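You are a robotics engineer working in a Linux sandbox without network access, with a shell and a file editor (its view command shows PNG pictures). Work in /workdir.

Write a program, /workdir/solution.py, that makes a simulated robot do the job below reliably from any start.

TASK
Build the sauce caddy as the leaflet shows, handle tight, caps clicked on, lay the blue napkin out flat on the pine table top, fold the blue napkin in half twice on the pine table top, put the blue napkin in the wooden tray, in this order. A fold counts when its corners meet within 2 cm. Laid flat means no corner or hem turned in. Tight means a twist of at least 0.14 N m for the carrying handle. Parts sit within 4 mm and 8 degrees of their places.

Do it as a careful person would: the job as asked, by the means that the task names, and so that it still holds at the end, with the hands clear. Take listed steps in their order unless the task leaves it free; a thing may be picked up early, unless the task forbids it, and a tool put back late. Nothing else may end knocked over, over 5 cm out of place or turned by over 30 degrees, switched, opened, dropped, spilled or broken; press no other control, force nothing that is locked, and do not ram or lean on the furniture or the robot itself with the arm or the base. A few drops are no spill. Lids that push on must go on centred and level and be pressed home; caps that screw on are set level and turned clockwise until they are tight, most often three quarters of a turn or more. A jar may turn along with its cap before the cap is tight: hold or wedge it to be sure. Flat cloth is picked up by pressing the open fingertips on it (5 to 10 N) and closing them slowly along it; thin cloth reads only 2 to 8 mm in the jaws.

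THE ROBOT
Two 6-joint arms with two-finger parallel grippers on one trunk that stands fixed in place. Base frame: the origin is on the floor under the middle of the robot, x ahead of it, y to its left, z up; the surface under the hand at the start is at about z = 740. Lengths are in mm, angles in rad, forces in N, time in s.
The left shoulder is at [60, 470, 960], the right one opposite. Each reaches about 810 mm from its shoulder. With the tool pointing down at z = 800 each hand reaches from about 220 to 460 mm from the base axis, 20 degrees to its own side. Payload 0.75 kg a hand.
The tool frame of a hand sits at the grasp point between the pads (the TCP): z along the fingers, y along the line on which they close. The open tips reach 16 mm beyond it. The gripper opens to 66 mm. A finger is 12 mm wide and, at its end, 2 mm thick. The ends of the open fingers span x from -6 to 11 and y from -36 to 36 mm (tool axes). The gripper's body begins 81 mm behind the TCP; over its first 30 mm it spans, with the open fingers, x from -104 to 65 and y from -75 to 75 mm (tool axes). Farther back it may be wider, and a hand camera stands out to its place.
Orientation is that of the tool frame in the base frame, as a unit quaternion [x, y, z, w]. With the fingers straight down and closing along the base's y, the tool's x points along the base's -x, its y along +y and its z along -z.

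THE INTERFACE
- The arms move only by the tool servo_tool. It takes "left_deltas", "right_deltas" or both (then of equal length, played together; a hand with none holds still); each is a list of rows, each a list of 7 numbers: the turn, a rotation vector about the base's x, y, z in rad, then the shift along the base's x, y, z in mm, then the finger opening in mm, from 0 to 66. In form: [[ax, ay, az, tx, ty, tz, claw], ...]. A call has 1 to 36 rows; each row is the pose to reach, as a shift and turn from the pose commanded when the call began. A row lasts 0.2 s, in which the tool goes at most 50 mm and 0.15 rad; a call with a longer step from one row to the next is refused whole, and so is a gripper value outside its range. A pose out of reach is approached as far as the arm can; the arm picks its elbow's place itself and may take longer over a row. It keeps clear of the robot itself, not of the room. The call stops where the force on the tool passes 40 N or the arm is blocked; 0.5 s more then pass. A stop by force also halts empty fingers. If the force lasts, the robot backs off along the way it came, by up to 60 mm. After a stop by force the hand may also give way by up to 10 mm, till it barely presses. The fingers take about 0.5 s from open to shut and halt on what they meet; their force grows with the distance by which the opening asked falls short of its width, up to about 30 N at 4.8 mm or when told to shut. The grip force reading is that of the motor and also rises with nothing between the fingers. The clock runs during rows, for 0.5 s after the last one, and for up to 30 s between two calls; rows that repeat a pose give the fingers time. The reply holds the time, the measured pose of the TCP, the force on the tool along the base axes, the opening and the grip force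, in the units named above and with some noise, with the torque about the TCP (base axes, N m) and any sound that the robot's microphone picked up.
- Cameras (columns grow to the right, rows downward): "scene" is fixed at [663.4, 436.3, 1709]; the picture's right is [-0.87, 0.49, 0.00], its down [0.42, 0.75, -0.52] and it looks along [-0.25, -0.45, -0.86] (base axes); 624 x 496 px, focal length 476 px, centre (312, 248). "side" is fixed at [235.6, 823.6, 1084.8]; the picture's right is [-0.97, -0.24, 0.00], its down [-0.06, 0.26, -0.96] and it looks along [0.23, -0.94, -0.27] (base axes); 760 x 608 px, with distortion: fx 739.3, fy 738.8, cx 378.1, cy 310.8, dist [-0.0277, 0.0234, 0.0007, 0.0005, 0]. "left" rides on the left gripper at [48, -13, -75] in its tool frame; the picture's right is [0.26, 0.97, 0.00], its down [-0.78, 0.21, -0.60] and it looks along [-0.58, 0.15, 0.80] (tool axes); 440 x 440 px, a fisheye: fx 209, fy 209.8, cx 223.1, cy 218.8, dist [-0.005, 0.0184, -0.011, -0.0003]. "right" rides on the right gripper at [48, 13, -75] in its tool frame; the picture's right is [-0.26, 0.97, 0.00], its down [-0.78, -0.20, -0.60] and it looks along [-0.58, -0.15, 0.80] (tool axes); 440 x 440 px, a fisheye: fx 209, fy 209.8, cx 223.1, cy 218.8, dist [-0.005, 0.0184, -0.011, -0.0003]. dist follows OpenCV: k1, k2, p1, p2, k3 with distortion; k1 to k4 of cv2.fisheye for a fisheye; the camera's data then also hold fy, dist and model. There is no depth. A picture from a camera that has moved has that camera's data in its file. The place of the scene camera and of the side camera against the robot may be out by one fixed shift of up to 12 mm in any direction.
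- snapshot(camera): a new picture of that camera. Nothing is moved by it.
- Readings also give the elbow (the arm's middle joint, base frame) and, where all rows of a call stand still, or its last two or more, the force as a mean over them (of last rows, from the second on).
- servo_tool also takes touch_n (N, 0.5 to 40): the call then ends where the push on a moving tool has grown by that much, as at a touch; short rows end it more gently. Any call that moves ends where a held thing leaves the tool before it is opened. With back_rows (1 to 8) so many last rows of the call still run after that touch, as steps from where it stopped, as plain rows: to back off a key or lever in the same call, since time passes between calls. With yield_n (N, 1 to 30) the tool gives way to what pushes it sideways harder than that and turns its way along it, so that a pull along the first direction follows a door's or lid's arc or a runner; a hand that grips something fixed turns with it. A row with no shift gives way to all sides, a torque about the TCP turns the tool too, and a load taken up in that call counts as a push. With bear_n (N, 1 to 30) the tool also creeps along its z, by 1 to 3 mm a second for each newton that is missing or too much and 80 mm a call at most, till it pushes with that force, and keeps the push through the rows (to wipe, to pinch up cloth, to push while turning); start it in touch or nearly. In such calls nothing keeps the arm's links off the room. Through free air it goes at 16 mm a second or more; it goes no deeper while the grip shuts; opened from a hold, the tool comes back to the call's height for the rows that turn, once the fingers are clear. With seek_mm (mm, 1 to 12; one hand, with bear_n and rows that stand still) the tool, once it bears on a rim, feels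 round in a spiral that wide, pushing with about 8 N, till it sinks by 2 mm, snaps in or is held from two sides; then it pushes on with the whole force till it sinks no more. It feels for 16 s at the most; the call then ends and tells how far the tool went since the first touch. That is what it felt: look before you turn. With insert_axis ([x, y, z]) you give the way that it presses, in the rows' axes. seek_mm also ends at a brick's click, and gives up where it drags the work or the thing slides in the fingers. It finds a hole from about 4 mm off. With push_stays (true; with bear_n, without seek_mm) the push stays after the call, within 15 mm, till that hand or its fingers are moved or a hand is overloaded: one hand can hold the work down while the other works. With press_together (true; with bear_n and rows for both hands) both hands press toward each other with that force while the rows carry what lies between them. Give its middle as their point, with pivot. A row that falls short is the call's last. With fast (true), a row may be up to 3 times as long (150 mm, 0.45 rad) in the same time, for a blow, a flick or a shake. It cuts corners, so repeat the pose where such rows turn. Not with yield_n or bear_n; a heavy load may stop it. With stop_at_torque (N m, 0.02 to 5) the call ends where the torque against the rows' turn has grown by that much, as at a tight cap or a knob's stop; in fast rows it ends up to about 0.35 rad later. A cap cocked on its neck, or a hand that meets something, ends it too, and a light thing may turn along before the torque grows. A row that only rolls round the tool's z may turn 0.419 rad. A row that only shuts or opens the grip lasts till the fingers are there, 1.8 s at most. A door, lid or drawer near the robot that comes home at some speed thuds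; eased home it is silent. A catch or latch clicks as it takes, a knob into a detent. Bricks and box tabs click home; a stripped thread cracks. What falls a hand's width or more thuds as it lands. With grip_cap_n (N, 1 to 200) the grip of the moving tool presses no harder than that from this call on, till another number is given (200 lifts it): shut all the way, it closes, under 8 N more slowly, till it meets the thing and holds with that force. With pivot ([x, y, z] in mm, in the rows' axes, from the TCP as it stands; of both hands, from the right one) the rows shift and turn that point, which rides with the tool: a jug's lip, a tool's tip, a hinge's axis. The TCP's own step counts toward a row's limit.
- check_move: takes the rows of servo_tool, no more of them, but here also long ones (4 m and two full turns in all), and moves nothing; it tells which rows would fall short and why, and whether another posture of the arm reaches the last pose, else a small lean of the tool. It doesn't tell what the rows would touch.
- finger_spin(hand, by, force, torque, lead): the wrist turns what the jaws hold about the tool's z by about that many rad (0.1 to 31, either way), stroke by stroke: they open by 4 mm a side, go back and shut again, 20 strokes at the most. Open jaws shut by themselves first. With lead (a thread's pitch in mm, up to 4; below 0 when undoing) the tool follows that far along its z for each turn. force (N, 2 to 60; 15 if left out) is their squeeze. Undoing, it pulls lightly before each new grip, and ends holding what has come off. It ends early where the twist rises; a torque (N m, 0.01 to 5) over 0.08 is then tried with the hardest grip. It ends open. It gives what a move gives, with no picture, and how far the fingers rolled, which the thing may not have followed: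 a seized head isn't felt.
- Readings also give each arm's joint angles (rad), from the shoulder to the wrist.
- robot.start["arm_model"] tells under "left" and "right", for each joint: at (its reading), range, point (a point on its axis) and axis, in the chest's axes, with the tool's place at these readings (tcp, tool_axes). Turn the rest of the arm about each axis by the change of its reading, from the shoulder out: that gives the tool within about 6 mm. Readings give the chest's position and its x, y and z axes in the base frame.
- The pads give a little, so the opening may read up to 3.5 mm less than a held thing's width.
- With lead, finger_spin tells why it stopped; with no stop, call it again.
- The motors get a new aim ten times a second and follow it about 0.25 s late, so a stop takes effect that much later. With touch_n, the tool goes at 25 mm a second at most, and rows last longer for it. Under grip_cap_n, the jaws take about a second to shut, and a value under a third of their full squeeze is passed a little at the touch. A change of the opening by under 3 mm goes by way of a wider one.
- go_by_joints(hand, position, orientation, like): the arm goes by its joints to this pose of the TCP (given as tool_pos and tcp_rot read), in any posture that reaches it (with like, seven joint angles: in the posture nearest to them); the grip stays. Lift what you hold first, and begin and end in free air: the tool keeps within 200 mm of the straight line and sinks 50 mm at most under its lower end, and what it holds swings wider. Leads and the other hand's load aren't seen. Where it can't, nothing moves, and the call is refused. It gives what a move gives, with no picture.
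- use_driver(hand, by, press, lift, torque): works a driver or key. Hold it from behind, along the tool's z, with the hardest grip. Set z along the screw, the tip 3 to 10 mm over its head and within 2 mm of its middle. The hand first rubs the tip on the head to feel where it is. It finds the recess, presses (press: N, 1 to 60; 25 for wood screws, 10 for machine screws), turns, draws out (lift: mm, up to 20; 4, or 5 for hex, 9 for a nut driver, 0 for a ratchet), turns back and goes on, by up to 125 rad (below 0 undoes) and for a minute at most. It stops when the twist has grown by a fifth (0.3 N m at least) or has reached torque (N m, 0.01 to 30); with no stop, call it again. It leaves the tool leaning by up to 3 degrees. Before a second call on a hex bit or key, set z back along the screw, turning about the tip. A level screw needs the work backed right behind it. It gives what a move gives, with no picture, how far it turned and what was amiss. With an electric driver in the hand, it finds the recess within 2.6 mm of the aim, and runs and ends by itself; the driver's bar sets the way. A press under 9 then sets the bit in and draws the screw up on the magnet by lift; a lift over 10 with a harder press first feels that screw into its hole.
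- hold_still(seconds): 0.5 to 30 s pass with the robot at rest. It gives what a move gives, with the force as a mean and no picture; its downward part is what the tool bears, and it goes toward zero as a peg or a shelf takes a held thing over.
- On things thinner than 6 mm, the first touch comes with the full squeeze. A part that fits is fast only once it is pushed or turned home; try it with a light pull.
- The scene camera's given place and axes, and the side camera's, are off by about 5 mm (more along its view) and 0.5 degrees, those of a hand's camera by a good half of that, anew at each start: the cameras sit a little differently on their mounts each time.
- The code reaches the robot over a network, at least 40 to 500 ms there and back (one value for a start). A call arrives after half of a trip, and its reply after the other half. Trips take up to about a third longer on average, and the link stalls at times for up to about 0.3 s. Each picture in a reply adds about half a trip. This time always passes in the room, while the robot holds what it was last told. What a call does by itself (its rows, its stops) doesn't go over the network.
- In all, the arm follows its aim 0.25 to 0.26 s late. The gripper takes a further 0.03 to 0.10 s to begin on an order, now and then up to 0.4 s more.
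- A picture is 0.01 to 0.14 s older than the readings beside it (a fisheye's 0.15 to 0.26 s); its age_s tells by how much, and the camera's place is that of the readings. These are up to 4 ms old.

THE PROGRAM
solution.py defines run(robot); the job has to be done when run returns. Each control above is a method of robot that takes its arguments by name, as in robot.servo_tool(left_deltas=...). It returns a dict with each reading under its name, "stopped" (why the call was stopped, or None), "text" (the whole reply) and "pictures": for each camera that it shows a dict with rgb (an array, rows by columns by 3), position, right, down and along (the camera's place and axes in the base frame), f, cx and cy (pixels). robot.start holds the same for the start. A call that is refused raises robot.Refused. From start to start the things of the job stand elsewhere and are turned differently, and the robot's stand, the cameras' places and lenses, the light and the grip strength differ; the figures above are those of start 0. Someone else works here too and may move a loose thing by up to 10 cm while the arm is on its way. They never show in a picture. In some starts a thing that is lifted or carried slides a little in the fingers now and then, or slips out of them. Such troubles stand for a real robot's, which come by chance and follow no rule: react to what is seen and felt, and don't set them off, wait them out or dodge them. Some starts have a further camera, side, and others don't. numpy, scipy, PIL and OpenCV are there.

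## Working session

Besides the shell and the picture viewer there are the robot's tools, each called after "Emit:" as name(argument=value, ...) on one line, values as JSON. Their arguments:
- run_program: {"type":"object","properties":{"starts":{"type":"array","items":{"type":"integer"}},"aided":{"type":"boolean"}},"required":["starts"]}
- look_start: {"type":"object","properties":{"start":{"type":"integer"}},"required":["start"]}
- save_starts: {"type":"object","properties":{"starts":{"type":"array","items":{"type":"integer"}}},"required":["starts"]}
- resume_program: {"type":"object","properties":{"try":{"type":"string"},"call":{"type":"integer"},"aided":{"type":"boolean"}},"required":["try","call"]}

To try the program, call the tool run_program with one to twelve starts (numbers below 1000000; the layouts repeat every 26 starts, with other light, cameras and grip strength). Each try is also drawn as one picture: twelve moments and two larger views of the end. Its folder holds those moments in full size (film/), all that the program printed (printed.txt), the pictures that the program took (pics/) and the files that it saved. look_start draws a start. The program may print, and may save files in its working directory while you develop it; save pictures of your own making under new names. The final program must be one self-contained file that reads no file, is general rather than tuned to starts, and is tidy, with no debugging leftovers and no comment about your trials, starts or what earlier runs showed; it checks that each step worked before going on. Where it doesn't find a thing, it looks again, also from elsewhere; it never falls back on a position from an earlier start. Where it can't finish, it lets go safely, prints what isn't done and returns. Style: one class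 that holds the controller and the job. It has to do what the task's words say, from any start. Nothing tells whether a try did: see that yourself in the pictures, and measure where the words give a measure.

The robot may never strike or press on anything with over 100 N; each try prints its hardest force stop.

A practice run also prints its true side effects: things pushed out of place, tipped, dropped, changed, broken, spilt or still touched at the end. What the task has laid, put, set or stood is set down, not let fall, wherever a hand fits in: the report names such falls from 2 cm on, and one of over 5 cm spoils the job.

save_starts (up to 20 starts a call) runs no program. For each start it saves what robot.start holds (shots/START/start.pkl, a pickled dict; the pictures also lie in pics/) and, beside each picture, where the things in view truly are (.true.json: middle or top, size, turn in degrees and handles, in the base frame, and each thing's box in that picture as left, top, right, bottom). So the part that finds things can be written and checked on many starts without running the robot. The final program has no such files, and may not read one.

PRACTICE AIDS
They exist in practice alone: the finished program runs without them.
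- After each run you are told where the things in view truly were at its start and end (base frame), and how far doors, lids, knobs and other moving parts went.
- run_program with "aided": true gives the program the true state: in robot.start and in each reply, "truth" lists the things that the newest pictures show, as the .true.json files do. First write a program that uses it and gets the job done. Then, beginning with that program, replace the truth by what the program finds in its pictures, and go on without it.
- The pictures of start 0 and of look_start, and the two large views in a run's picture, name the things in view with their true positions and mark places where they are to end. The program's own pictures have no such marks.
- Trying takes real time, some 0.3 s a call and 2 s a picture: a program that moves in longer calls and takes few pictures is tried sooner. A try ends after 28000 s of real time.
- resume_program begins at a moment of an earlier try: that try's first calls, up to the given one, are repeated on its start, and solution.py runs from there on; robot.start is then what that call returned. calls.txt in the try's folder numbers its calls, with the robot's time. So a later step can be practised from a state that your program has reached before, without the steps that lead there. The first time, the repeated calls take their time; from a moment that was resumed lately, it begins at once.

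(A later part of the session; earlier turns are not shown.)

```bash
cd /workdir; cp -r src dev/src_bak20; wc -l src/*; cat src/85_napkin.py
```

```text
   199 src/10_geometry.py
   391 src/20_vision.py
   178 src/25_cloth.py
    76 src/30_room.py
   154 src/50_motion.py
   287 src/60_seeing.py
   144 src/70_planning.py
   361 src/80_caddy.py
   562 src/85_napkin.py
     3 src/99_run.py
  2355 total

    # ------------------------------------------------------------ handling cloth

    def fingertips(self, hand):
        pos, rot = self.tool(hand)
        return pos + rot @ FINGERTIP

    def upright(self, hand):
        """The tool's rotation, were it to point straight down."""
        return pointing(bearing(self.tool(hand)[1][:, 1]) - np.pi / 2)

    def leaning(self, hand, point, rot):
        """The tool's pose with its fingertips at a point, leaning out as far as reach demands."""
        axis, spare = unit(np.cross(point - SHOULDER[hand], UP)), .3 * ramp(point[2] - TABLE, 130, 250)
        for lean in np.arange(0, 1.65, .04):
            leant = turn(axis * lean) @ rot
            pose = point - leant @ FINGERTIP, leant
            q = self.joints_for(hand, pose)
            if q[1] < JOINT_HIGH[1] - .01 and q[2] > JOINT_LOW[2] + .15 + spare * ramp(q[4], .3, .8):
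                break
        return pose

    def lead(self, ways, speed=.6, rest=1, **options):
        """Leads fingertips along ways of (point, rotation); tells whether all got there with cloth."""
        tracks = {}
        for hand, way in ways.items():
            start = (self.fingertips(hand), self.tool(hand)[1])
            tracks[hand] = self.line(hand, [self.leaning(hand, *pose) for a, b in zip([start, *way], way)
                                            for pose in between(a, b, 3)])
        if self.apart(tracks) > min(0, self.apart({hand: track[:1] for hand, track in tracks.items()}) - 10):
            self.follow(tracks, speed, rest, **options)
        return self.holds(ways) and all(norm(self.fingertips(hand) - way[-1][0]) < 35
                                        for hand, way in ways.items())

    def lift(self, hands, height, speed=.6):
        return self.lead({hand: [(self.fingertips(hand) + UP * height, self.tool(hand)[1])]
                          for hand in hands}, speed)

    def holds(self, hands):
        return all(self.gap(hand) > .5 and self.arms[hand].gap == 0 for hand in hands)

    def look_past_arms(self, name):
        """A view in which the arms and the caddy are masked."""
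        view = self.isolate(self.look(name), self.things['table'])
        for hand in set(HANDS) - {name}:
            centres, radii = self.arm_spheres(hand, [self.joints(hand)])
            sizes = (radii + 12) * view.focal[0] / norm(centres[0] - view.pos)
            for pixel, size in zip(np.clip(project(view, centres[0]), -2000, 2000), sizes):
                for mask in (view.free, view.real):
                    cv2.circle(mask, pixel.astype(int).tolist(), int(size) + 1, 0, -1)
        return view

    def view_napkin(self):
        """The napkin's outline, as the fixed camera and both hands see it from above."""
        for _ in range(4):
            poses, near = {}, self.napkin
            for hand in HANDS:
                place = np.array([np.clip(near[0], 340, 400), near[1] + 230 * SIDE[hand], TABLE + 240])
                poses[hand] = self.leaning(hand, place, pointing(-1.4 * SIDE[hand], .55))
                self.arms[hand].gap = OPEN
            self.swing_to(poses, rest=2)
            views = [self.look_past_arms(name) for name in ('scene', *HANDS)]
            outline = cloth_outline(views, at_height(near, TABLE + 2), 300, 450, 2)
            self.recheck(views, self.things['tray'])
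            self.draw('view', views, outline)
            if outline is None:
                views = self.overview() + self.sweep()
                outline = cloth_outline(views, self.things['table'].pos + UP * 2, 350, 700, 5)
            if outline is not None:
                self.napkin = outline.mean(0)
                if norm(self.napkin - near) < 130 and len(views) == 3:
                    return outline
        raise RuntimeError('the napkin is not to be found')

    def pinch_options(self, hand, spot, turning):
        """Costs and poses for setting the fingertips on a spot and turning afterward, the best first."""
        if distance_to(self.things['tray'], spot.pos) < spot.width / 2 + 12:
            return []
        poses, penalties = [], []
        for step, tilt in product(range(24), (0, .15, .3, .5, .7, .9, -.15, -.3, -.5, -.7, -.9)):
            heading = bearing(spot.across) + np.pi / 2 + step * np.pi / 12
            pos, rot = pinch_pose(spot.pos, pointing(heading, tilt))
            poses.append((pos, rot))
            q = self.joints_for(hand, (pos, rot))
            penalties.append(spot.strict * abs(wrap(step * np.pi / 12, np.pi)) + spot.upright * abs(tilt)
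                             + 5 * ramp(abs(q[5]), 1.6, 2.6) + 3 * ramp(q[1], 1.16, 1.2)
                             + 9 * ramp(abs(wrap(heading + turning + spot.spin + .8 * SIDE[hand])), 2, 2.5))
        cost = self.awkwardness(hand, poses, OPEN, HOVER) + penalties
        return [(cost[i], poses[i]) for i in np.argsort(cost)[:25] if np.isfinite(cost[i])]

    def pinch_poses(self, spots):
        """The cost of getting at these spots, one for each hand named, and the poses for it."""
        best, turning = (np.inf, None), 0.
        if len(spots) == 2 and spots['left'].width > 1:
            turning = np.pi / 2 - bearing(spots['left'].pos - spots['right'].pos)
        for choice in product(*[self.pinch_options(hand, spot, turning) for hand, spot in spots.items()]):
            cost, poses = sum(c[0] for c in choice), dict(zip(spots, (c[1] for c in choice)))
            if cost < best[0]:
                room = self.apart({hand: [self.joints_for(hand, pose)] for hand, pose in poses.items()})
                cost += 3 * np.exp(-room / 25) if room > 20 else np.inf
            if cost < best[0]:
                best = (cost, poses)
        return best

    def share_out(self, *spots):
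        """The cost of getting at one spot or two, and which hand is to take which."""
        choices = [dict(zip(hands, spots)) for hands in permutations(HANDS)]
        costs = [self.pinch_poses(choice)[0] for choice in choices]
        return min(costs), choices[np.argmin(costs)]

    def hover(self, spots):
        """Brings the hands to just above their spots; tells whether they can get there."""
        _, poses = self.pinch_poses(spots)
        if poses is None:
            return False
        for hand in set(HANDS) - set(spots):
            self.park(hand)
        for hand, spot in spots.items():
            self.arms[hand].gap = spot.width
            spot.rot = turn(np.cross(spot.across, UP) * spot.dip) @ poses[hand][1]
        self.swing_to({hand: self.overhead(hand, pose, TABLE + 130) for hand, pose in poses.items()})
        self.follow({hand: self.line(hand, [raised(pose, 45)]) for hand, pose in poses.items()}, .6, rest=2)
        return all(norm(self.tool(hand)[0] - raised(pose, 45)[0]) < 25 for hand, pose in poses.items())

    def aim(self, spots):
        """Corrects the spots by what each hand sees from just above; tells whether the cloth is there."""
        for hand, spot in spots.items():
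            middle = at_height(spot.tip + spot.inward * 15, TABLE + 3)
            outline = cloth_outline([self.look_past_arms(hand)], middle, 36, 36, 1)
            if outline is None:
                return False
            depths = outline @ spot.inward
            cap = outline[depths < depths.min() + 14].mean(0)
            shift = at_height(cap - spot.inward * (cap @ spot.inward - depths.min() + 1) - spot.tip, 0)
            self.say('AIM', hand, shift.round(1), round(shift @ spot.inward, 1), 'dip', round(spot.rot[2, 1] * np.sign(spot.rot[:, 1] @ spot.across), 2), spot.width, spot.depth)
            if norm(shift) > 30:
                return False
            spot.pos, spot.tip = spot.pos + shift, spot.tip + shift
        return True

    def touch_down(self, spots, force):
        for hand, spot in spots.items():
            self.settle(hand, raised(pinch_pose(spot.pos, spot.rot), 8), 2.)
        self.stay(spots, 6, **bearing_down(force))

    def pinch(self, spots):
        """Presses the fingertips on the cloth, level, shuts them along it and lifts a little."""
        self.touch_down(spots, 8)
        for _ in range(2):
            closing = {hand: self.tool(hand)[1][:, 1] for hand in spots}
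            self.send({hand: [(np.zeros(3), turn(np.cross(UP, y) * (y[2] - spots[hand].rot[2, 1])))] * 3
                       for hand, y in closing.items()}, **bearing_down(8))
        self.say('LANDED', {hand: [*(self.fingertips(hand) - spot.pos).round(1).tolist(), round(float(dip_of(spot, self.tool(hand)[1])), 3)] for hand, spot in spots.items()})
        for hand, spot in spots.items():
            spot.pin = self.fingertips(hand) + spot.across * spot.width / 2
        self.slide_fingers(spots, 0., {hand: np.r_[np.cross(spot.across, UP) * spot.roll, spot.anchor / 2]
                                       for hand, spot in spots.items()}, **bearing_down(8))
        self.say('SHUT', {hand: [*(self.fingertips(hand) - spot.pos).round(1).tolist(), round(float(dip_of(spot, self.tool(hand)[1])), 3)] for hand, spot in spots.items()})
        return self.lift(spots, 22, .3)

    def take(self, spots):
        """Pinches the cloth up; a hand that misses it tries again, wider and at another slant."""
        if not self.hover(spots):
            return False
        missing = spots
        for slant in (.02, -.04, .03, 0):
            if not self.aim(missing):
                return False
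            self.pinch(missing)
            self.say('NIP', [(spot.roll, spot.width, self.holds([hand])) for hand, spot in missing.items()])
            missing = {hand: spot for hand, spot in spots.items() if not self.holds([hand])}
            if not missing:
                return True
            for hand, spot in missing.items():
                self.arms[hand].gap = spot.width = min(spot.width + 7, OPEN)
                spot.pos, spot.roll = spot.pos + spot.anchor * 4, .007 - spot.roll
                spot.rot = turn(np.cross(spot.across, UP) * slant) @ spot.rot
            self.lead({hand: [(at_height(spot.pos, TABLE + 45), spot.rot)] for hand, spot in missing.items()}, rest=3)
        return False

    def release(self, hands, drifts=None):
        self.slide_fingers(hands, 30., drifts)
        self.lift(hands, 100, .4)

    def give_up_hold(self):
        """Lowers whatever cloth a hand still holds onto the table, and lets go of it."""
        holding = [hand for hand in HANDS if self.holds([hand])]
        if len(holding) == 1 and self.fingertips(*holding)[2] > TABLE + 90:
            self.arms[OTHER[holding[0]]].gap = OPEN
            self.park(OTHER[holding[0]])
            self.trail(*holding)
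        if holding:
            self.lead({hand: [(at_height(self.fingertips(hand), TABLE + 15), self.tool(hand)[1])]
                       for hand in holding})
            self.slide_fingers(holding, 40.)
        for hand in HANDS:
            if self.fingertips(hand)[2] < TABLE + 80:
                self.lift([hand], 100)

    # ------------------------------------------------------------ laying the napkin flat

    def choose_bench(self):
        """The middle of a free patch of table, within reach of both hands, to spread the napkin on."""
        table, tray, leaflet = (self.things[name] for name in ('table', 'tray', 'leaflet'))
        places = grid((420, 0, TABLE), 30, 300, 5)
        patches = places[:, None] + grid(np.zeros(3), NAPKIN / 2, NAPKIN / 2, 30)
        room = np.minimum(room_among([table, leaflet], patches) - 20, room_among([leaflet, tray], patches) - 35)
        wish = (400, min(0, table.pos[1] + 130), TABLE)
        return places[(norm(places - wish) - 10 * np.minimum(room.min(1), 0)).argmin()]

    def trail(self, hand):
        """Lets the cloth hang from one hand, and draws it out along the table."""
        def way(*stations):
            return {hand: [(np.array([390, first + (last - first) * share, TABLE + z]), pointing(-1.3 * SIDE[hand]))
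                           for share, z in stations]}

        first = np.clip(self.bench[1] + (-170 if hand == 'left' else 230), -200, 200)
        last = np.clip(first + 410 * SIDE[hand], self.bench[1] - 140, self.things['caddy'].pos[1] - 210)
        return (self.lift([hand], 150, 1.) and self.lead(way((0, 400)), 1., rest=4)
                and self.lead(way((.4, 290), (.88, 65))) and self.lead(way((.95, 30), (1, 10))))

    def hang_out(self, place):
        """Raises the cloth with both hands and brings them side by side, leaning apart as need be."""
        chord = self.fingertips('left') - self.fingertips('right')
        start = (self.fingertips('right') + chord / 2, rot_z(bearing(chord) - np.pi / 2))
        end, ways = (place + UP * 335, np.eye(3)), {}
        for lean in (.2, .4, .6, .8):
            holds = {hand: (np.array([0, SIDE[hand] * norm(chord) / 2, 0]),
                            rot_x(-lean * SIDE[hand]) @ start[1].T @ self.upright(hand)) for hand in HANDS}
            if self.apart({hand: [self.joints_for(hand, self.leaning(hand, *compose(raised(end, -300), hold)))]
                           for hand, hold in holds.items()}) > 25:
                break
        for hand, hold in holds.items():
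            now = compose(invert(start), (self.fingertips(hand), self.tool(hand)[1]))
            ways[hand] = list(map(compose, between(start, end, 4), between(now, hold, 4)))
        return self.lead(ways) and {hand: hold[1] for hand, hold in holds.items()}

    def span(self):
        return norm(self.fingertips('left') - self.fingertips('right'))

    def tauten(self, force=3):
        """Draws the hands apart until the cloth between them is taut."""
        for hand in HANDS * 2:
            before = self.span()
            self.stay([hand], 14, bear_n=force, insert_axis=[0, SIDE[hand], 0])
            if self.span() < before + 12 or not self.holds(HANDS):
                break
        self.hang('taut')

    def spread(self, sense):
        """Lets the cloth hang taut between both hands; lays it out toward the robot, or away at -1."""
        def ways(*stations):
            return {hand: [(np.array([x, self.bench[1] + SIDE[hand] * self.span() / 2, TABLE + z]), rot)
                           for x, z in stations] for hand, rot in rots.items()}

        rots = self.lift(HANDS, 120) and self.hang_out(self.bench)
        if not rots:
            return False
        self.tauten()
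        depth = np.interp(self.span(), (180, 255, 380), (310, 280, 210))
        first, last = np.clip(self.bench[0] + sense * 230, 190, 640), self.bench[0] - sense * 126 + 6
        return (self.lead(ways((first, depth + 30)), rest=4)
                and self.lead(ways(*[(first + (last - first) * share, z)
                                     for share, z in ((.03, depth + 12), (.26, depth - 35), (.92, 20), (1, 6))])))
< truncated lines 277-281 >
..._out(*[corner_spot(*ends) for ends in permutations(pair.ends)])
            self.say('PAIR', round(pair.score, 2), [c.pos[:2].round().tolist() for c in pair.ends], cost)
            if pair.score > least and cost < 16:
                break
        else:
            return False
        chord = spots['left'].pos - spots['right'].pos
        sense = np.sign((outline.mean(0) - spots['right'].pos) @ np.cross(chord, UP))
        if turn_over is None:
            turn_over = sense > 0 and self.crease < self.bench[0]
        self.crease = np.inf
        self.say('OVER', turn_over)
        if self.take(spots) and self.spread(-sense if turn_over else sense):
            self.napkin, self.crease = self.bench, self.fingertips('left')[0]
            if turn_over:
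                self.uncurl(dict.fromkeys(HANDS, sense * FAR * 22), 4)
            else:
                self.release(HANDS)
        return True

    def take_by_tip(self, outline):
        """Trails the cloth by a corner that sticks far out."""
        self.crease = np.inf
        for corner in sorted(corners_of(outline), key=lambda c: 30 * c.angle - norm(c.pos - outline.mean(0))):
            cost, spots = self.share_out(corner_spot(corner))
            if cost < 8:
                if self.take(spots) and self.trail(*spots):
                    self.napkin = self.bench
                    self.release(spots)
                return
        raise RuntimeError('no hand can get at the napkin')

    def stroke(self, spots):
        """Pins the cloth with one finger of each hand, and strokes a corner flat with the other."""
        if not self.hover(spots):
            return False
        self.touch_down(spots, 6)
        self.hang('pinned')
        closing = {hand: self.tool(hand)[1][:, 1] for hand in spots}
        drifts = {hand: np.r_[0, 0, 0, P['drift'] * y * np.sign(y @ spots[hand].across)]
                  for hand, y in closing.items()}
        self.slide_fingers(spots, max(spot.stroke for spot in spots.values()), drifts, **bearing_down(6))
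        return True

    def smooth_hem(self, outline, hem):
        """Strokes the corners of a hem flat, though they be turned in, and pulls it toward the bench."""
        corners = {hand: corner_of(quadrangle(outline), hem, LEFT * SIDE[hand]) for hand in HANDS}
        if not self.stroke({hand: stroke_spot(corner, np.clip(2 * norm(outline - corner.pos).min() + 12, 34, 64))
                            for hand, corner in corners.items()}):
            return
        pull = (self.bench - self.napkin) @ hem
        if pull > 18:
            self.say('PULL', pull)
            self.lead({hand: [(self.fingertips(hand) + hem * (pull - 8), self.tool(hand)[1])] for hand in HANDS},
                      .3, **bearing_down(4))
        self.lift(HANDS, 80)

    def smooth(self, outline):
        """Smooths the near hem and the far one, until the napkin lies on the bench; gives its outline then."""
        hem = FAR if self.napkin[0] < self.bench[0] - 15 else -FAR
        for count in range(4):
            self.smooth_hem(outline, hem)
            outline, hem = self.view_napkin(), -hem
            if area(outline) < .75 * NAPKIN ** 2 or count and abs(self.napkin[0] - self.bench[0]) < 25:
                break
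        return outline

    def lay_flat(self):
        """Takes the napkin up and lays it out anew until it lies flat; gives its corners."""
        self.crease, before, tolerance = np.inf, 0., 13.5
        for attempt in range(18):
            outline, turn_over = self.view_napkin(), None
            self.bench = self.choose_bench()
            share = area(outline) / NAPKIN ** 2
            self.say('FLAW', unevenness(outline), sides_of(quadrangle(outline)).round(), chamfers(outline).round(), share)
            if share > .77:
                turn_over = False
            if share > .77 and norm(self.napkin - self.bench) < 70:
                outline = self.smooth(outline)
                self.say('FLAW', unevenness(outline), sides_of(quadrangle(outline)).round(), chamfers(outline).round())
                if unevenness(outline) < tolerance and abs(self.napkin[0] - self.bench[0]) < 30:
                    return quadrangle(outline)
                turn_over, tolerance = chamfers(outline).max() > 17, min(tolerance + 1.5, 17)
            stuck = self.crease < np.inf and share < min(.5, 1.05 * before)
            if stuck or not self.take_by_hem(outline, .3 if attempt else 1.5, turn_over):
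                self.take_by_tip(outline)
            self.give_up_hold()
            before = share
        raise RuntimeError('the napkin would not lie flat')

    # ------------------------------------------------------------ folding and putting away

    def fold(self, corners):
        """Takes the far corners up and turns them over onto the near ones."""
        def ways(*stations):
            ends = {hand: inside(targets[hand], *inset) for hand, inset in insets.items()}
            if doubled:
                ends['right'] = ends['left'] + unit(targets['right'].pos - targets['left'].pos) * span
            return {hand: [(at_height(start + (ends[hand] - start) * share, TABLE + z),
                            rot_x(-SIDE[hand] * .25 * doubled * ramp(z, -5, 50))
                            @ rot_z(spots[hand].spin * min(1, 1.2 * share)) @ spots[hand].rot)
                           for share, z in stations] for hand, start in starts.items()}

        moving = {hand: corner_of(corners, FAR, LEFT * SIDE[hand]) for hand in HANDS}
        targets = {hand: corner_of(corners, -FAR, LEFT * SIDE[hand]) for hand in HANDS}
        doubled = sides_of(corners).min() < 200
        spots = {hand: fold_spot(corner, P['bite2'] if doubled else P['bite1']) for hand, corner in moving.items()}
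        if doubled:
            spots['left'].dip, spots['left'].roll = P['dip2'], P['roll2']
            spots['left'].upright, spots['right'].upright = 5., .5
        if not self.take(spots):
            return False
        self.hang('held')
        self.say('TILT', [spot.rot[2, 0].round(2) for spot in spots.values()])
        starts, span = {hand: self.fingertips(hand) for hand in HANDS}, self.span()
        insets = {hand: abs((spot.pin - spot.tip) @ moving[hand].rot)[:2] + P['slack'] for hand, spot in spots.items()}
        self.say('INSETS', [inset.round() for inset in insets.values()])
        if not self.lead(ways((.08, 50), (.27, 95), (.54, 118)), .4, rest=2):
            return False
        self.hang('up')
        views = self.measure_corners(targets.values())
        behind = at_height((self.fingertips('left') + self.fingertips('right')) / 2 + FAR * 67, TABLE + 10)
        if doubled and cloth_at(views[1:], grid(behind, 20, 80, 4)).sum() > 8:
            self.say('LOST')
        if not self.lead(ways((.72, 106), (.87, 80), (.95, 56)), .35, rest=2):
            return False
        self.measure_corners(targets.values())
        if not self.lead(ways((1, P['drop'] + 3 * doubled)), .3, rest=2):
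            return False
        self.hang('down')
        self.slide_fingers(HANDS, 30.)
        self.hang('open')
        self.lead({hand: [(self.fingertips(hand) - inward_of(target) * way + UP * z, self.tool(hand)[1])
                          for way, z in ((25, 0), (35, 60))] for hand, target in targets.items()}, .3)
        self.hang('wiped')
        for hands in ([['right'], ['left']] if doubled else [HANDS]):
            if self.stroke({hand: stroke_spot(targets[hand], 46) for hand in hands}):
                self.lift(hands, 80)
        self.hang('off')
        self.napkin = corners.mean(0) - FAR * HALVED / 2
        return True

    def uncurl(self, tips, height):
        """Lets go of corners that were turned over, and brushes their curled tips out along these vectors."""
        self.slide_fingers(tips, 40.)
        self.hang('open')
        self.lead({hand: [(at_height(self.fingertips(hand) + unit(tip) * way, TABLE + height), self.tool(hand)[1])
                          for way in (8, norm(tip) + P['beyond'])] for hand, tip in tips.items()}, .25)
        self.hang('wiped')
        if P['iron']:
            self.stay(tips, 7, **bearing_down(5))
            self.hang('pressed')
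        self.lift(tips, 100, .4)

    def fold_across(self, corners):
        return self.fold(corners)

    def measure_corners(self, corners):
        """Fits corners of the cloth to what the cameras see; gives the views."""
        views = [self.look_past_arms(name) for name in ('scene', *HANDS)]
        for corner in corners:
            self.measure(views, corner, [0, 0, .06, 25, 25, 0], reaches=(40, 25, 14, 8, 5))
        return views

    def fold_along(self, corners):
        if np.ptp(corners[:, 1]) > np.ptp(corners[:, 0]):
            self.swivel(corners)
            corners = quadrangle(self.view_napkin())
        return self.fold(corners)

    def swivel(self, corners):
        """Slides the napkin round by a quarter turn under the fingertips."""
        spots = {hand: press_spot(inside(corner_of(corners, -FAR * SIDE[hand], LEFT * SIDE[hand]), 32, 32))
                 for hand in HANDS}
        if not self.hover(spots):
            return
        self.touch_down(spots, 3)
        start = (corners.mean(0), corner_of(corners, FAR, LEFT).rot)
        place = self.bench + (-5, np.clip(70 - self.bench[1], -75, 130), 2)
        way = between(start, (place, rot_z(-np.pi / 2)), 4)
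        self.lead({hand: [compose(pose, compose(invert(start), (self.fingertips(hand), self.upright(hand))))
                          for pose in way] for hand in HANDS}, .4, **bearing_down(3))
        self.hang('swivelled')
        self.lift(HANDS, 80)
        self.napkin = place

    def draw_into_tray(self, corners):
        """Takes the folded napkin by its closed corner and draws it, low, over a corner of the tray."""
        hand, back = 'right', corner_of(corners, FAR, -LEFT)
        self.find_tray()
        tray, spot = self.things['tray'], fold_spot(back, P['bite3'])
        entry = least_turned(tray.rot @ rot_z(np.pi / 4), rot_z(bearing(tray.pos - self.bench - FAR * 60)))[:, 0]
        spot.spin = wrap(bearing(entry) - bearing(-spot.inward))
        if not self.take({hand: spot}):
            return False
        self.hang('held')
        start, rim = at_height(self.fingertips(hand), TABLE), tray.pos - entry * 120
        curve = CubicHermiteSpline((0, 1), (start, rim), norm(rim - start) * np.array([-spot.inward, entry]))
        hold = rot_z(-bearing(-spot.inward)) @ self.upright(hand)
        way = [(curve(t) + UP * min(P['high'], 300 * t), rot_z(bearing(curve(t, 1))) @ hold) for t in np.linspace(0, 1, 9)[1:]]
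        if not self.lead({hand: way}, .4):
            return False
        self.hang('rim')
        if not self.lead({hand: [(tray.pos + UP * (P['high'] + 10), way[-1][1])]}, .3):
            return False
        self.hang('mid')
        if not self.lead({hand: [(tray.pos + entry * x + UP * z, way[-1][1]) for x, z in ((50, 55), (72, 18))]}, .3):
            return False
        self.hang('down')
        self.release([hand], {hand: np.r_[0, 0, 0, -entry / 2]})
        self.hang('laid')
        self.napkin = tray.pos
        return True

    def find_tray(self):
        """Measures the tray anew; gives the views of it."""
        tray = self.things['tray']
        for _ in range(3):
            if tray.pos is None:
                self.locate(tray)
            close = self.look_at(tray.pos, grid(tray.pos + UP * 270, 120, 120, 60))
            views = [self.look_past_arms('scene')] + close
            if self.recheck(views, tray):
                return views
            tray.pos = None
        raise RuntimeError('the tray is not to be found')

    def view_in_tray(self):
        """The napkin's outline if it lies wholly in the tray, else None."""
        view, tray = self.find_tray()[-1], self.things['tray']
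        outline = cloth_outline([view], tray.pos + UP * 10, 250, 250, 2)
        self.draw('tray', [view], outline)
        if outline is None or abs((outline - tray.pos) @ tray.rot).max() > BOX['tray'][0] - 4:
            return None
        return outline

    def put_napkin_away(self):
        """Goes from step to step as each is seen to have worked, and back if the napkin is upset."""
        steps = [(self.fold_across, FLAT), (self.fold_along, HALVED), (self.draw_into_tray, HALVED)]
        self.heap = np.zeros((0, 3))
        for _ in range(5):
            self.steps_done = 1
            corners, size = self.lay_flat(), (FLAT, FLAT)
            self.steps_done = 2
            for _ in range(8):
                step, length = steps[self.steps_done - 2]
                self.say('STEP', step.__name__)
                step(corners)
                self.give_up_hold()
                stowed = self.view_in_tray() if step == self.draw_into_tray else None
                outline = self.view_napkin() if stowed is None else stowed
                corners = quadrangle(outline)
                self.say('FLAW', flaw(outline, HALVED, length), sides_of(corners).round())
                if flaw(outline, HALVED, length) < 40 and (step != self.draw_into_tray or stowed is not None):
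                    self.steps_done, size = self.steps_done + 1, (HALVED, length)
                elif flaw(outline, *size) > 13:
                    break
                if self.steps_done == len(STEPS):
                    return
        raise RuntimeError('the napkin would not stay neatly folded')

    # ------------------------------------------------------------ the job

    def free_hands(self):
        """Sets down whatever the hands hold, and takes them out of the way."""
        for hand, arm in self.arms.items():
            if arm.load is not None and arm.load.kind == 'caddy':
                self.lower(hand, at_height(arm.load.pos, TABLE))
                self.let_go(hand)
            elif arm.load is not None:
                spots = self.free_spots(arm.load)
                self.set_down(hand, spots[(norm(spots - arm.load.pos) + norm(spots - SHOULDER[hand]).clip(450)).argmin()])
        self.give_up_hold()
        for hand in HANDS:
            self.park(hand)

    def attempt(self, step, *arguments):
        """Tells whether a step could be done; if not, says why and frees the hands."""
        try:
            step(*arguments)
            return True
        except (RuntimeError, self.robot.Refused) as trouble:
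            print(f'Trouble: {trouble}.')
        if step != self.free_hands:
            self.attempt(self.free_hands)
        return False

    def run(self):
        if self.attempt(self.survey) and self.attempt(self.build_caddy):
            self.say('BUILT')
            self.steps_done = 1
            for step in (self.free_hands, self.put_napkin_away, self.free_hands):
                self.attempt(step)
        print('Not done: ' + '; '.join(STEPS[self.steps_done:]) if STEPS[self.steps_done:] else 'All done.')
```

```bash
cd /workdir; cat src/99_run.py; cat dev/body; cat dev/x2.py; cat dev/build.py; cat dev/keys.py
```

```text
def run(robot):
    Job(robot).run()
P.update(dict(A=dict(drop=26,slack=(17,7),dip2=.06,roll2=.004),B=dict(drop=38,slack=(22,10),dip2=.08,roll2=.001))[key])
prep(job);limit(440)
try:c=job.lay_flat();del job.view_napkin
except KeyError:
    del job.view_napkin;o=job.view_napkin();c=quadrangle(o);job.say('TIMEOUT',unevenness(o))
    if unevenness(o)>30:raise
def do(step,c):
    job.say('STEP',step.__name__,key);r=step(c);job.give_up_hold();o=job.view_napkin();c=quadrangle(o)
    job.say('FLAW',flaw(o,146,290 if step==job.fold_across else 146),sides_of(c).round());return r,c
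r,c=do(job.fold_across,c)
if not r:r,c=do(job.fold_across,c)
r,c=do(job.fold_along,c)
rng=np.random.default_rng(int(abs(job.reading['left_tool_pos'][0]*10+job.reading['right_tool_pos'][1]*1000)))
key=KEYS.get(int(round(job.reading['left_tool_pos'][0]*10)),'A')
def clear(job,t,to):
    for _ in range(3):
        c=job.grasp_costs('right',t,(t.pos,t.rot),22)
        if job.pick('right',t,TILTS[c.argmin()]):
            s=job.free_spots(t);job.set_down('right',s[norm(s-to).argmin()]);break
        if t.pos is None:job.locate(t)
def prep(job):
    job.survey();job.say('VAR',key)
    c=job.things['caddy'];d=rot_z(.245)@LEFT;R=pointing(.245-np.pi/2);p=at_height(c.pos-d*92,TABLE+36)
    job.park('right');job.arms['left'].gap=OPEN;job.travel('left',(p+UP*70,R));job.move('left',(p,R),speed=.4,rest=1);job.move('left',(p+d*105,R),speed=.3,rest=1)
    job.move('left',(p+d*90,R),(p+d*90+UP*120,R));c.pos=np.array([366.,273,TABLE]);job.park('left')
    job.attempt(clear,job,job.things['handle'],(430,-620,TABLE))
    job.attempt(clear,job,min((t for t in job.things.values() if t.kind=='cap'),key=lambda t:abs(t.pos[1])),(560,-620,TABLE))
    job.heap=np.zeros((0,3));job.free_hands();job.say('BUILT')
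    job.choose_bench=lambda:np.array([420.,-20,TABLE]);job.bench=job.choose_bench()
def cycle(job,tray):
    c=job.lay_flat()
    for step in (job.fold_across,job.fold_along):
        for _ in range(3):
            job.say('STEP',step.__name__);r=step(c);job.give_up_hold();c=quadrangle(job.view_napkin())
            if r:break
    if tray:
        job.say('STEP tray');job.draw_into_tray(c);job.give_up_hold();job.view_in_tray()
def limit(T):
    view=job.view_napkin
    def v():
        o=view()
        if job.reading['t']>T:raise KeyError('time')
        return o
    job.view_napkin=v
"""build.py final | build.py dev 'python statements using job'"""
import sys,glob
src=''.join(open(f).read() for f in sorted(glob.glob('/workdir/src/*.py')))
open('/workdir/dev/sol.py','w').write(src)
if len(sys.argv)>1:
    if sys.argv[1]=='dev':
        body=sys.argv[2] if len(sys.argv)>2 else 'job.run()'
        if body.endswith('.py'): body=open(body).read()
        src+='\n\nBODY='+repr(body)+'\n'+open('/workdir/dev/wrap.py').read()
    open('/workdir/solution.py','w').write(src)
compile(src,'x','exec')
import pickle,sys,json
S=[8+26*k for k in range(12)];K={}
for i,s in enumerate(S):
    st=pickle.load(open(f'/workdir/shots/{s}/start.pkl','rb'))
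    K[int(round(st['left_tool_pos'][0]*10))]=sys.argv[1][i%len(sys.argv[1])]
    if len(sys.argv)>2:
        j=json.load(open(f'/workdir/shots/{s}/pics/000_scene.true.json'));j=j if isinstance(j,list) else j['things']
        print(s,'side' in st['pictures'],st['left_tool_pos'],[t.get('own_corners') for t in j if 'napkin' in t['name']],[t['centre'] for t in j if 'leaf' in t['name']])
assert len(K)==12
print('KEYS=',K)
```

```bash
cd /workdir; cat src/10_geometry.py src/25_cloth.py; sed -n 272,284p src/85_napkin.py
```

```text
"""Builds the sauce caddy, then spreads the napkin, folds it twice and lays it in the tray.

Lengths are in mm and angles in rad. A pose is a position and a rotation matrix in the base
frame. The arms and cameras are calibrated against the things on the table at the start, and
every thing is looked at again just before and after it is handled.
"""
from itertools import permutations, product
from types import SimpleNamespace as Record

import cv2
import numpy as np
from scipy.interpolate import CubicHermiteSpline
from scipy.ndimage import gaussian_filter1d, minimum_filter1d
from scipy.spatial import KDTree
from scipy.spatial.transform import Rotation

FAR, LEFT, UP = np.eye(3)
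TABLE = 740.
GAMMA = 1.9

STEPS = ('build the sauce caddy', 'lay the napkin flat', 'fold it in half', 'fold it in half again',
         'put it in the tray')

# The robot.
HANDS = ('left', 'right')
SIDE = {'left': 1, 'right': -1}
OTHER = {'left': 'right', 'right': 'left'}
SHOULDER = {hand: np.array([60., 470. * SIDE[hand], 960.]) for hand in HANDS}
UPPER_ARM, CRANK, FOREARM, HAND_LENGTH = 305.94, 0.1974, 300., 199.7
JOINT_LOW = np.array([-2.9, -1.7, 0.52, -2.9, -1.7, -2.9])
JOINT_HIGH = np.array([2.9, 1.205, 2.9, 2.9, 2.08, 2.9])
STAND = np.array([162., 860.])  # The x and z of the upper front edge of the robot's body, with its margin.
WRIST_STIFFNESS = 16.  # N m for each rad.
OPEN, HOVER = 66., 55.
FINGERTIP = np.array([3.7, 0., 16.])
TILTS = np.array([0, .15, .3, .45, .6, .7, .8, .9, 1., 1.2, 1.45, -.15, -.3, -.5])
# The inner and outer edge of the shut finger on the tool's +y side: (outward along y, tip, root).
FINGER_EDGES = [(-1, (-2.7, .15, 12), (-19.7, 5, -35)), (1, (9.35, 2.85, 12), (14.7, 14.65, -15))]
# The left hand's first views: its place, the spot it points at, its heading. The right mirrors it.
SURVEY = [(330, 540, 1090, 430, 440, -.3), (500, 600, 1040, 520, 420, -1.4),
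          (540, 340, 1020, 530, 290, -2.2), (390, 380, 980, 400, 240, -.4),
          (320, 230, 1110, 450, 170, -.2), (400, 50, 1050, 500, -20, -.5),
          (410, 100, 990, 450, 190, 1.), (470, 310, 1010, 620, 300, 0.)]

# The things. Round ones are given by their outline, as (radius, height) from the foot up.
PROFILE = {
    'bottle': [(20.5, 0), (22.5, 2), (22.5, 72), (12, 83), (12, 93.5), (10.5, 95)],
    'cap': [(15.6, 0), (15.8, 14), (5, 15), (2.3, 32)],
    'salt': [(20.5, 0), (22.5, 2), (22.5, 69), (17, 74.5), (8, 76)],
    'handle': [(12, 0), (12, 12), (6, 13), (6, 114), (10, 114), (15, 120), (15, 136), (10, 142)],
}
CYLINDERS = {'bottle': [(22.5, 0, 78), (12, 78, 95)], 'cap': [(16, 0, 14), (5, 14, 32)],
             'salt': [(22.5, 0, 76)], 'handle': [(12, 0, 12), (6, 12, 114), (15, 114, 142)]}
# Where each part is gripped: the height on it, that point's place in the tool frame, the width there.
GRASP = {'bottle': (90., (3, 0, 11), 24.), 'cap': (8., (3, 0, 11), 32.),
         'salt': (62., (3, 0, 9), 45.), 'handle': (128., (0, 0, 4), 30.)}
# The tilts at which fallen parts come to rest, and where they are gripped then.
FALLS = {'bottle': [1.571], 'cap': [1.571, 2.2], 'salt': [1.571], 'handle': [1.546]}
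FALLEN_GRASP = {'bottle': (58., (3, 0, 6), 45.), 'cap': (8., (3, 0, 9), 32.),
                'salt': (56., (3, 0, 6), 45.), 'handle': (75., (3, 0, 7), 12.)}
CAP_TILTS = (-.6, .85)  # The tool's tilts at which it can set a cap on the table.
BOX = {'caddy': (68., 68., 28.), 'tray': (110., 110., 22.), 'table': (350., 700., 0.)}
WELL_OFFSET, WELL_RADIUS, WELL_FLOOR = 36., 23.4, 8.
CAP_SEAT = 84.
NAPKIN, FLAT, HALVED = 300., 289., 145.
LEAFLET_HALF, LEAFLET_LEAN, LEAFLET_HEIGHT, LEAFLET_DEPTH = 210., 152., 265., 193.
SAUCES = ('green', 'yellow', 'red')
# The leaflet's plan, seen from above with the caddy's brass plate toward -y.
WELL_OF = {'red': (-1, 1), 'yellow': (1, 1), 'green': (-1, -1), 'white': (1, -1)}


# ---------------------------------------------------------------- geometry

def rot_x(angle):
    c, s = np.cos(angle), np.sin(angle)
    return np.array([[1., 0, 0], [0, c, -s], [0, s, c]])


def rot_y(angle):
    c, s = np.cos(angle), np.sin(angle)
    return np.array([[c, 0, s], [0, 1., 0], [-s, 0, c]])


def rot_z(angle):
    c, s = np.cos(angle), np.sin(angle)
    return np.array([[c, -s, 0], [s, c, 0], [0, 0, 1.]])


def turn(vector):
    return cv2.Rodrigues(np.array(vector, float))[0]


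def turn_vector(rot):
    return Rotation.from_matrix(rot).as_rotvec()


def norm(v):
    return np.linalg.norm(v, axis=-1)


def unit(v):
    return v / (norm(v)[..., None] + 1e-9)


def bearing(v):
    return np.arctan2(v[1], v[0])


def wrap(angle, period=2 * np.pi):
    return (angle + period / 2) % period - period / 2


def least_turned(rot, former):
    """Of the four rotations in which a square looks the same, the nearest to the former one."""
    return rot_z(wrap(bearing((rot @ former.T)[:, 0]), np.pi / 2)) @ former


def at_height(point, z):
    return np.array([point[0], point[1], z], float)


def compose(a, b):
    return a[0] + a[1] @ b[0], a[1] @ b[1]


def invert(pose):
    return -pose[0] @ pose[1], pose[1].T


def ring(radius, z, count):
    angle = np.arange(count) * 2 * np.pi / count
    return np.c_[radius * np.cos(angle), radius * np.sin(angle), np.full(count, float(z))]


def grid(centre, half_x, half_y, step):
    x, y = np.meshgrid(np.arange(-half_x, half_x + .1, step), np.arange(-half_y, half_y + .1, step))
    return np.c_[x.ravel(), y.ravel(), np.zeros(x.size)] + centre


def pointing(heading, tilt=0., spin=0.):
    """A tool that points down, tilted toward the heading, then spun about its own z."""
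    return rot_z(heading) @ rot_y(np.pi - tilt) @ rot_z(spin)


def aimed(direction, heading):
    """A tool that points along the direction, with its camera looking toward the heading."""
    z = unit(direction)
    y = unit(np.cross(rot_z(heading)[:, 0], z))
    return np.c_[np.cross(y, z), y, z]


def arm_frames(hand, q):
    """Elbow, wrist and tool rotation at the joint angles q."""
    sign = -SIDE[hand]
    upper = rot_z(sign * q[0]) @ rot_y(q[1] + CRANK)
    fore = upper @ rot_y(q[2] - CRANK)
    elbow = SHOULDER[hand] + upper[:, 2] * UPPER_ARM
    rot = fore @ rot_z(sign * q[3]) @ rot_y(q[4]) @ rot_z(sign * q[5])
    return elbow, elbow + fore[:, 2] * FOREARM, rot


def forward(hand, q):
    _, wrist, rot = arm_frames(hand, q)
    return wrist + rot[:, 2] * HAND_LENGTH, rot


def inverse(hand, pos, rot, roll=0.):
    """Joint angles for a pose, the forearm's nearest to roll; beyond reach, the stretched arm's."""
    sign = -SIDE[hand]
    wrist = pos - rot[:, 2] * HAND_LENGTH - SHOULDER[hand]
    span = norm(wrist)
    heading, pitch = bearing(wrist), np.arccos(wrist[2] / span)
    excess = UPPER_ARM ** 2 - FOREARM ** 2
    upper = pitch - np.arccos(min(1., (span ** 2 + excess) / (2 * UPPER_ARM * span)))
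    fore = pitch + np.arccos(np.clip((span ** 2 - excess) / (2 * FOREARM * span), -1, 1))
    m = (rot_z(heading) @ rot_y(fore)).T @ rot
    bend = 1 if np.cos(sign * np.arctan2(m[1, 2], m[0, 2]) - roll) > 0 else -1
    return np.array([sign * heading, upper - CRANK, fore - upper + CRANK,
                     sign * bearing(bend * m[:, 2]), bend * np.arccos(np.clip(m[2, 2], -1, 1)),
                     sign * np.arctan2(bend * m[2, 1], -bend * m[2, 0])])


def sag(q):
    """How far the joints give way under the arm's weight."""
    upper, fore = np.sin([q[1] + CRANK, q[1] + q[2]])
    return np.array([0, .019 * upper + .008 * fore, .007 * fore, 0, 0, 0])


def within_limits(q):
    return ((q > JOINT_LOW) & (q < JOINT_HIGH)).all(-1)


def between(a, b, count):
    """Evenly spaced poses after a, up to b."""
    swing = turn_vector(b[1] @ a[1].T)
    return [(a[0] + (b[0] - a[0]) * t, turn(swing * t) @ a[1])
            for t in np.arange(1, count + 1) / count]



# ---------------------------------------------------------------- the napkin's shape

def cloth_at(views, points):
    """Which points look like cloth in all the views that can tell."""
    cloth = bare = 0
    for view in views:
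        pixels = project(view, points)
        weight = sample(view.real, pixels) * view.focal[0] / norm(points - view.pos)
        cloth += weight * sample(view.maps['cloth'], pixels)
        bare += weight * sample(view.maps['bare'], pixels)
    return cloth > len(views) * bare + .1


def cloth_outline(views, centre, half_x, half_y, step):
    """The largest patch of cloth on a level, as points 1 mm apart that run anticlockwise."""
    points = grid(centre, half_x, half_y, step).reshape(-1, int(2 * half_x / step) + 1, 3)
    mask = cv2.morphologyEx(cloth_at(views, points).astype(np.uint8), cv2.MORPH_OPEN, np.ones((3, 3)))
    contours, _ = cv2.findContours(mask, cv2.RETR_EXTERNAL, cv2.CHAIN_APPROX_NONE)
    contour = max(contours, key=cv2.contourArea, default=None)
    if contour is None or cv2.contourArea(contour) * step ** 2 < 600:
        return None
    edge = gaussian_filter1d(points[contour[::-1, 0, 1], contour[::-1, 0, 0]], 1, axis=0, mode='wrap')
    run = np.cumsum(norm(edge - np.roll(edge, 1, 0)))
    return np.transpose([np.interp(np.arange(run[-1]), run, axis, period=run[-1]) for axis in edge.T])


def area(outline):
    return np.cross(outline, np.roll(outline, -1, 0))[:, 2].sum() / 2


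def edge_line(run):
    """A point on the straight line through a run of points, and its direction along the run."""
    dx, dy, x, y = cv2.fitLine(run[:, :2].astype(np.float32), cv2.DIST_HUBER, 0, .01, .01).ravel()
    direction = np.array([dx, dy, 0.])
    return np.array([x, y, run[0, 2]]), direction * np.sign((run[-1] - run[0]) @ direction)


def crossing(line, other):
    return line[0] + line[1] * (np.cross(other[0] - line[0], other[1])[2]
                                / (np.cross(line[1], other[1])[2] + 1e-9))


def corners_of(outline):
    """The outline's salient corners, anticlockwise."""
    ahead, behind = np.roll(outline, -24, 0) - outline, np.roll(outline, 24, 0) - outline
    angles = (bearing(behind.T) - bearing(ahead.T)) % (2 * np.pi)
    corners = []
    for index in np.flatnonzero((angles < 2.6) & (angles == minimum_filter1d(angles, 41, mode='wrap'))):
        first, second = [edge_line(outline[(index + sign * np.arange(8, 45)) % len(outline)])
                         for sign in (1, -1)]
        pos = crossing(first, second)
        blunt = norm(outline[index] - pos)
        angle = (bearing(second[1]) - bearing(first[1])) % (2 * np.pi)
        corners.append(Record(index=index, pos=pos if blunt < 7 else outline[index], angle=angle,
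                              inward=rot_z(angle / 2) @ first[1], blunt=blunt))
    return corners


def quadrangle(outline):
    """Where the four straight sides that fit an outline meet, anticlockwise."""
    box = cv2.boxPoints(cv2.minAreaRect(outline[:, :2].astype(np.float32)))
    ends = sorted(norm(outline[:, :2] - corner).argmin() for corner in box)
    sides = [edge_line(outline[np.linspace(a, b, 60)[6:-6].astype(int) % len(outline)])
             for a, b in zip(ends, [*ends[1:], ends[0] + len(outline)])]
    return np.array([crossing(sides[k - 1], sides[k]) for k in range(4)])


def cloth_corner(pos, facing, side):
    """A corner whose frame's x points out over its hem, and whose flank is on the left (1) or right (-1)."""
    return Record(name='corner', kind='corner', colour='cloth', side=side, pos=pos, rot=rot_z(bearing(facing)))


def corner_of(corners, hem, flank):
    """The corner between the sides that face these two ways."""
    facings = unit(np.cross(np.roll(corners, -1, 0) - corners, UP))
    k = (facings @ hem).argmax()
    side = int(np.cross(hem, flank)[2])
    return cloth_corner(corners[(k + (side > 0)) % 4], facings[k], side)


def inside(corner, from_hem, from_flank):
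    return at_height(corner.pos - corner.rot @ (from_hem, corner.side * from_flank, 0), TABLE)


def inward_of(corner):
    return unit(inside(corner, 1, 1) - inside(corner, 0, 0))


def sides_of(corners):
    return norm(np.roll(corners, -1, 0) - corners)


def flaw(outline, width, length):
    """By how much an outline misses a rectangle of this size: in a side, a diagonal or a corner."""
    corners = quadrangle(outline)
    diagonals = norm(corners[:2] - corners[2:])
    return max(*abs(np.sort(sides_of(corners)) - (width, width, length, length)),
               abs(diagonals[0] - diagonals[1]) / 2, *chamfers(outline))


def chamfers(outline):
    """How far a four-sided outline falls short of each of its corners."""
    return norm(outline[:, None] - quadrangle(outline)).min(0)


def unevenness(outline):
    """How much of a corner or hem is missing from the outline of the flat napkin."""
    return max(*chamfers(outline), *abs(sides_of(quadrangle(outline)) - FLAT) / 2,
               .85 * (FLAT - area(outline) / FLAT))


def likely_hems(outline, crease):
    """Pairs of corners with a long, straight edge between them, the most like a hem first.

    Edges along the crease, the line by which the cloth was last held, count for less.
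    """
    pairs = []
    for a, b in permutations(corners_of(outline), 2):
        length = norm(b.pos - a.pos)
        run = np.roll(outline, -a.index, 0)[:(b.index - a.index) % len(outline)]
        bulge = (run - a.pos) @ np.cross(unit(b.pos - a.pos), UP)
        score = min(length, 290) / 100 - max(length - 315, 0) / 15 - bulge.max() / 30 + bulge.min() / 80
        for corner in (a, b):
            score -= max(corner.angle - 1.6, .3 * (1.4 - corner.angle), 0) + min(corner.blunt, 10) / 30
        if max(abs(a.pos[0] - crease), abs(b.pos[0] - crease)) < 60:
            score -= 2
        if length > 165 and score > 0:
            pairs.append(Record(score=score, ends=(a, b)))
    return sorted(pairs, key=lambda pair: -pair.score)


def nip_spot(tip, inward, across, depth, width):
    """Where and how to pin the cloth with one finger and sweep its tip up against it with the other."""
    return Record(tip=tip, inward=inward, depth=depth, pos=tip + inward * depth, across=across, width=width,
                  strict=4, upright=2., anchor=across, dip=P['dip'], roll=P['roll'], spin=0.)


def dip_of(spot, rot):
    """By what angle the tool's outer finger is lower than its inner one."""
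    return rot[2, 1] * np.sign(rot[:, 1] @ spot.across)


def corner_spot(corner, other=None):
    """The nip for a corner, at best nearly square to the hem that leads to another."""
    across = corner.inward
    if other is not None:
        normal = unit(np.cross(UP, other.pos - corner.pos))
        across = unit(across + normal * (normal @ across) * 1.4)
    return nip_spot(corner.pos, corner.inward, across, P['depth'], 30.)


def press_spot(pos):
    """Where to set the shut fingers on the cloth."""
    return Record(pos=pos, across=FAR, width=1., strict=0, upright=1.5, anchor=np.zeros(3), dip=0., spin=0.)


def stroke_spot(corner, depth):
    """Where to set the shut fingers behind a corner, and how far to open them."""
    spot = press_spot(at_height(corner.pos, TABLE) + inward_of(corner) * depth)
    spot.across, spot.stroke, spot.strict, spot.dip = inward_of(corner), min(depth + 10, OPEN), 4, -.0007 * depth
    return spot


def fold_spot(corner, bite):
    """The nip that takes all layers of a corner, this far along its diagonal, to turn it over."""
    spot = nip_spot(corner.pos, inward_of(corner), inward_of(corner), (bite - 5) / 2, bite + 5.)
    spot.dip, spot.roll, spot.spin = .027, .001, -corner.side * P['spin']
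    return spot


def bearing_down(force):
    return dict(bear_n=force, insert_axis=[0, 0, -1])


P = dict(slack=(18, 7), drop=28, roll2=.004, depth=12., dip2=.05, drift=.65, spin=1.45, bite1=28, bite2=31, bite3=45, high=62, iron=0, beyond=22, dip=.03, roll=.006)


                break
        else:
            return False
        chord = spots['left'].pos - spots['right'].pos
        sense = np.sign((outline.mean(0) - spots['right'].pos) @ np.cross(chord, UP))
        if turn_over is None:
            turn_over = sense > 0 and self.crease < self.bench[0]
        self.crease = np.inf
        self.say('OVER', turn_over)
        if self.take(spots) and self.spread(-sense if turn_over else sense):
            self.napkin, self.crease = self.bench, self.fingertips('left')[0]
            if turn_over:
                self.uncurl(dict.fromkeys(HANDS, sense * FAR * 22), 4)
```

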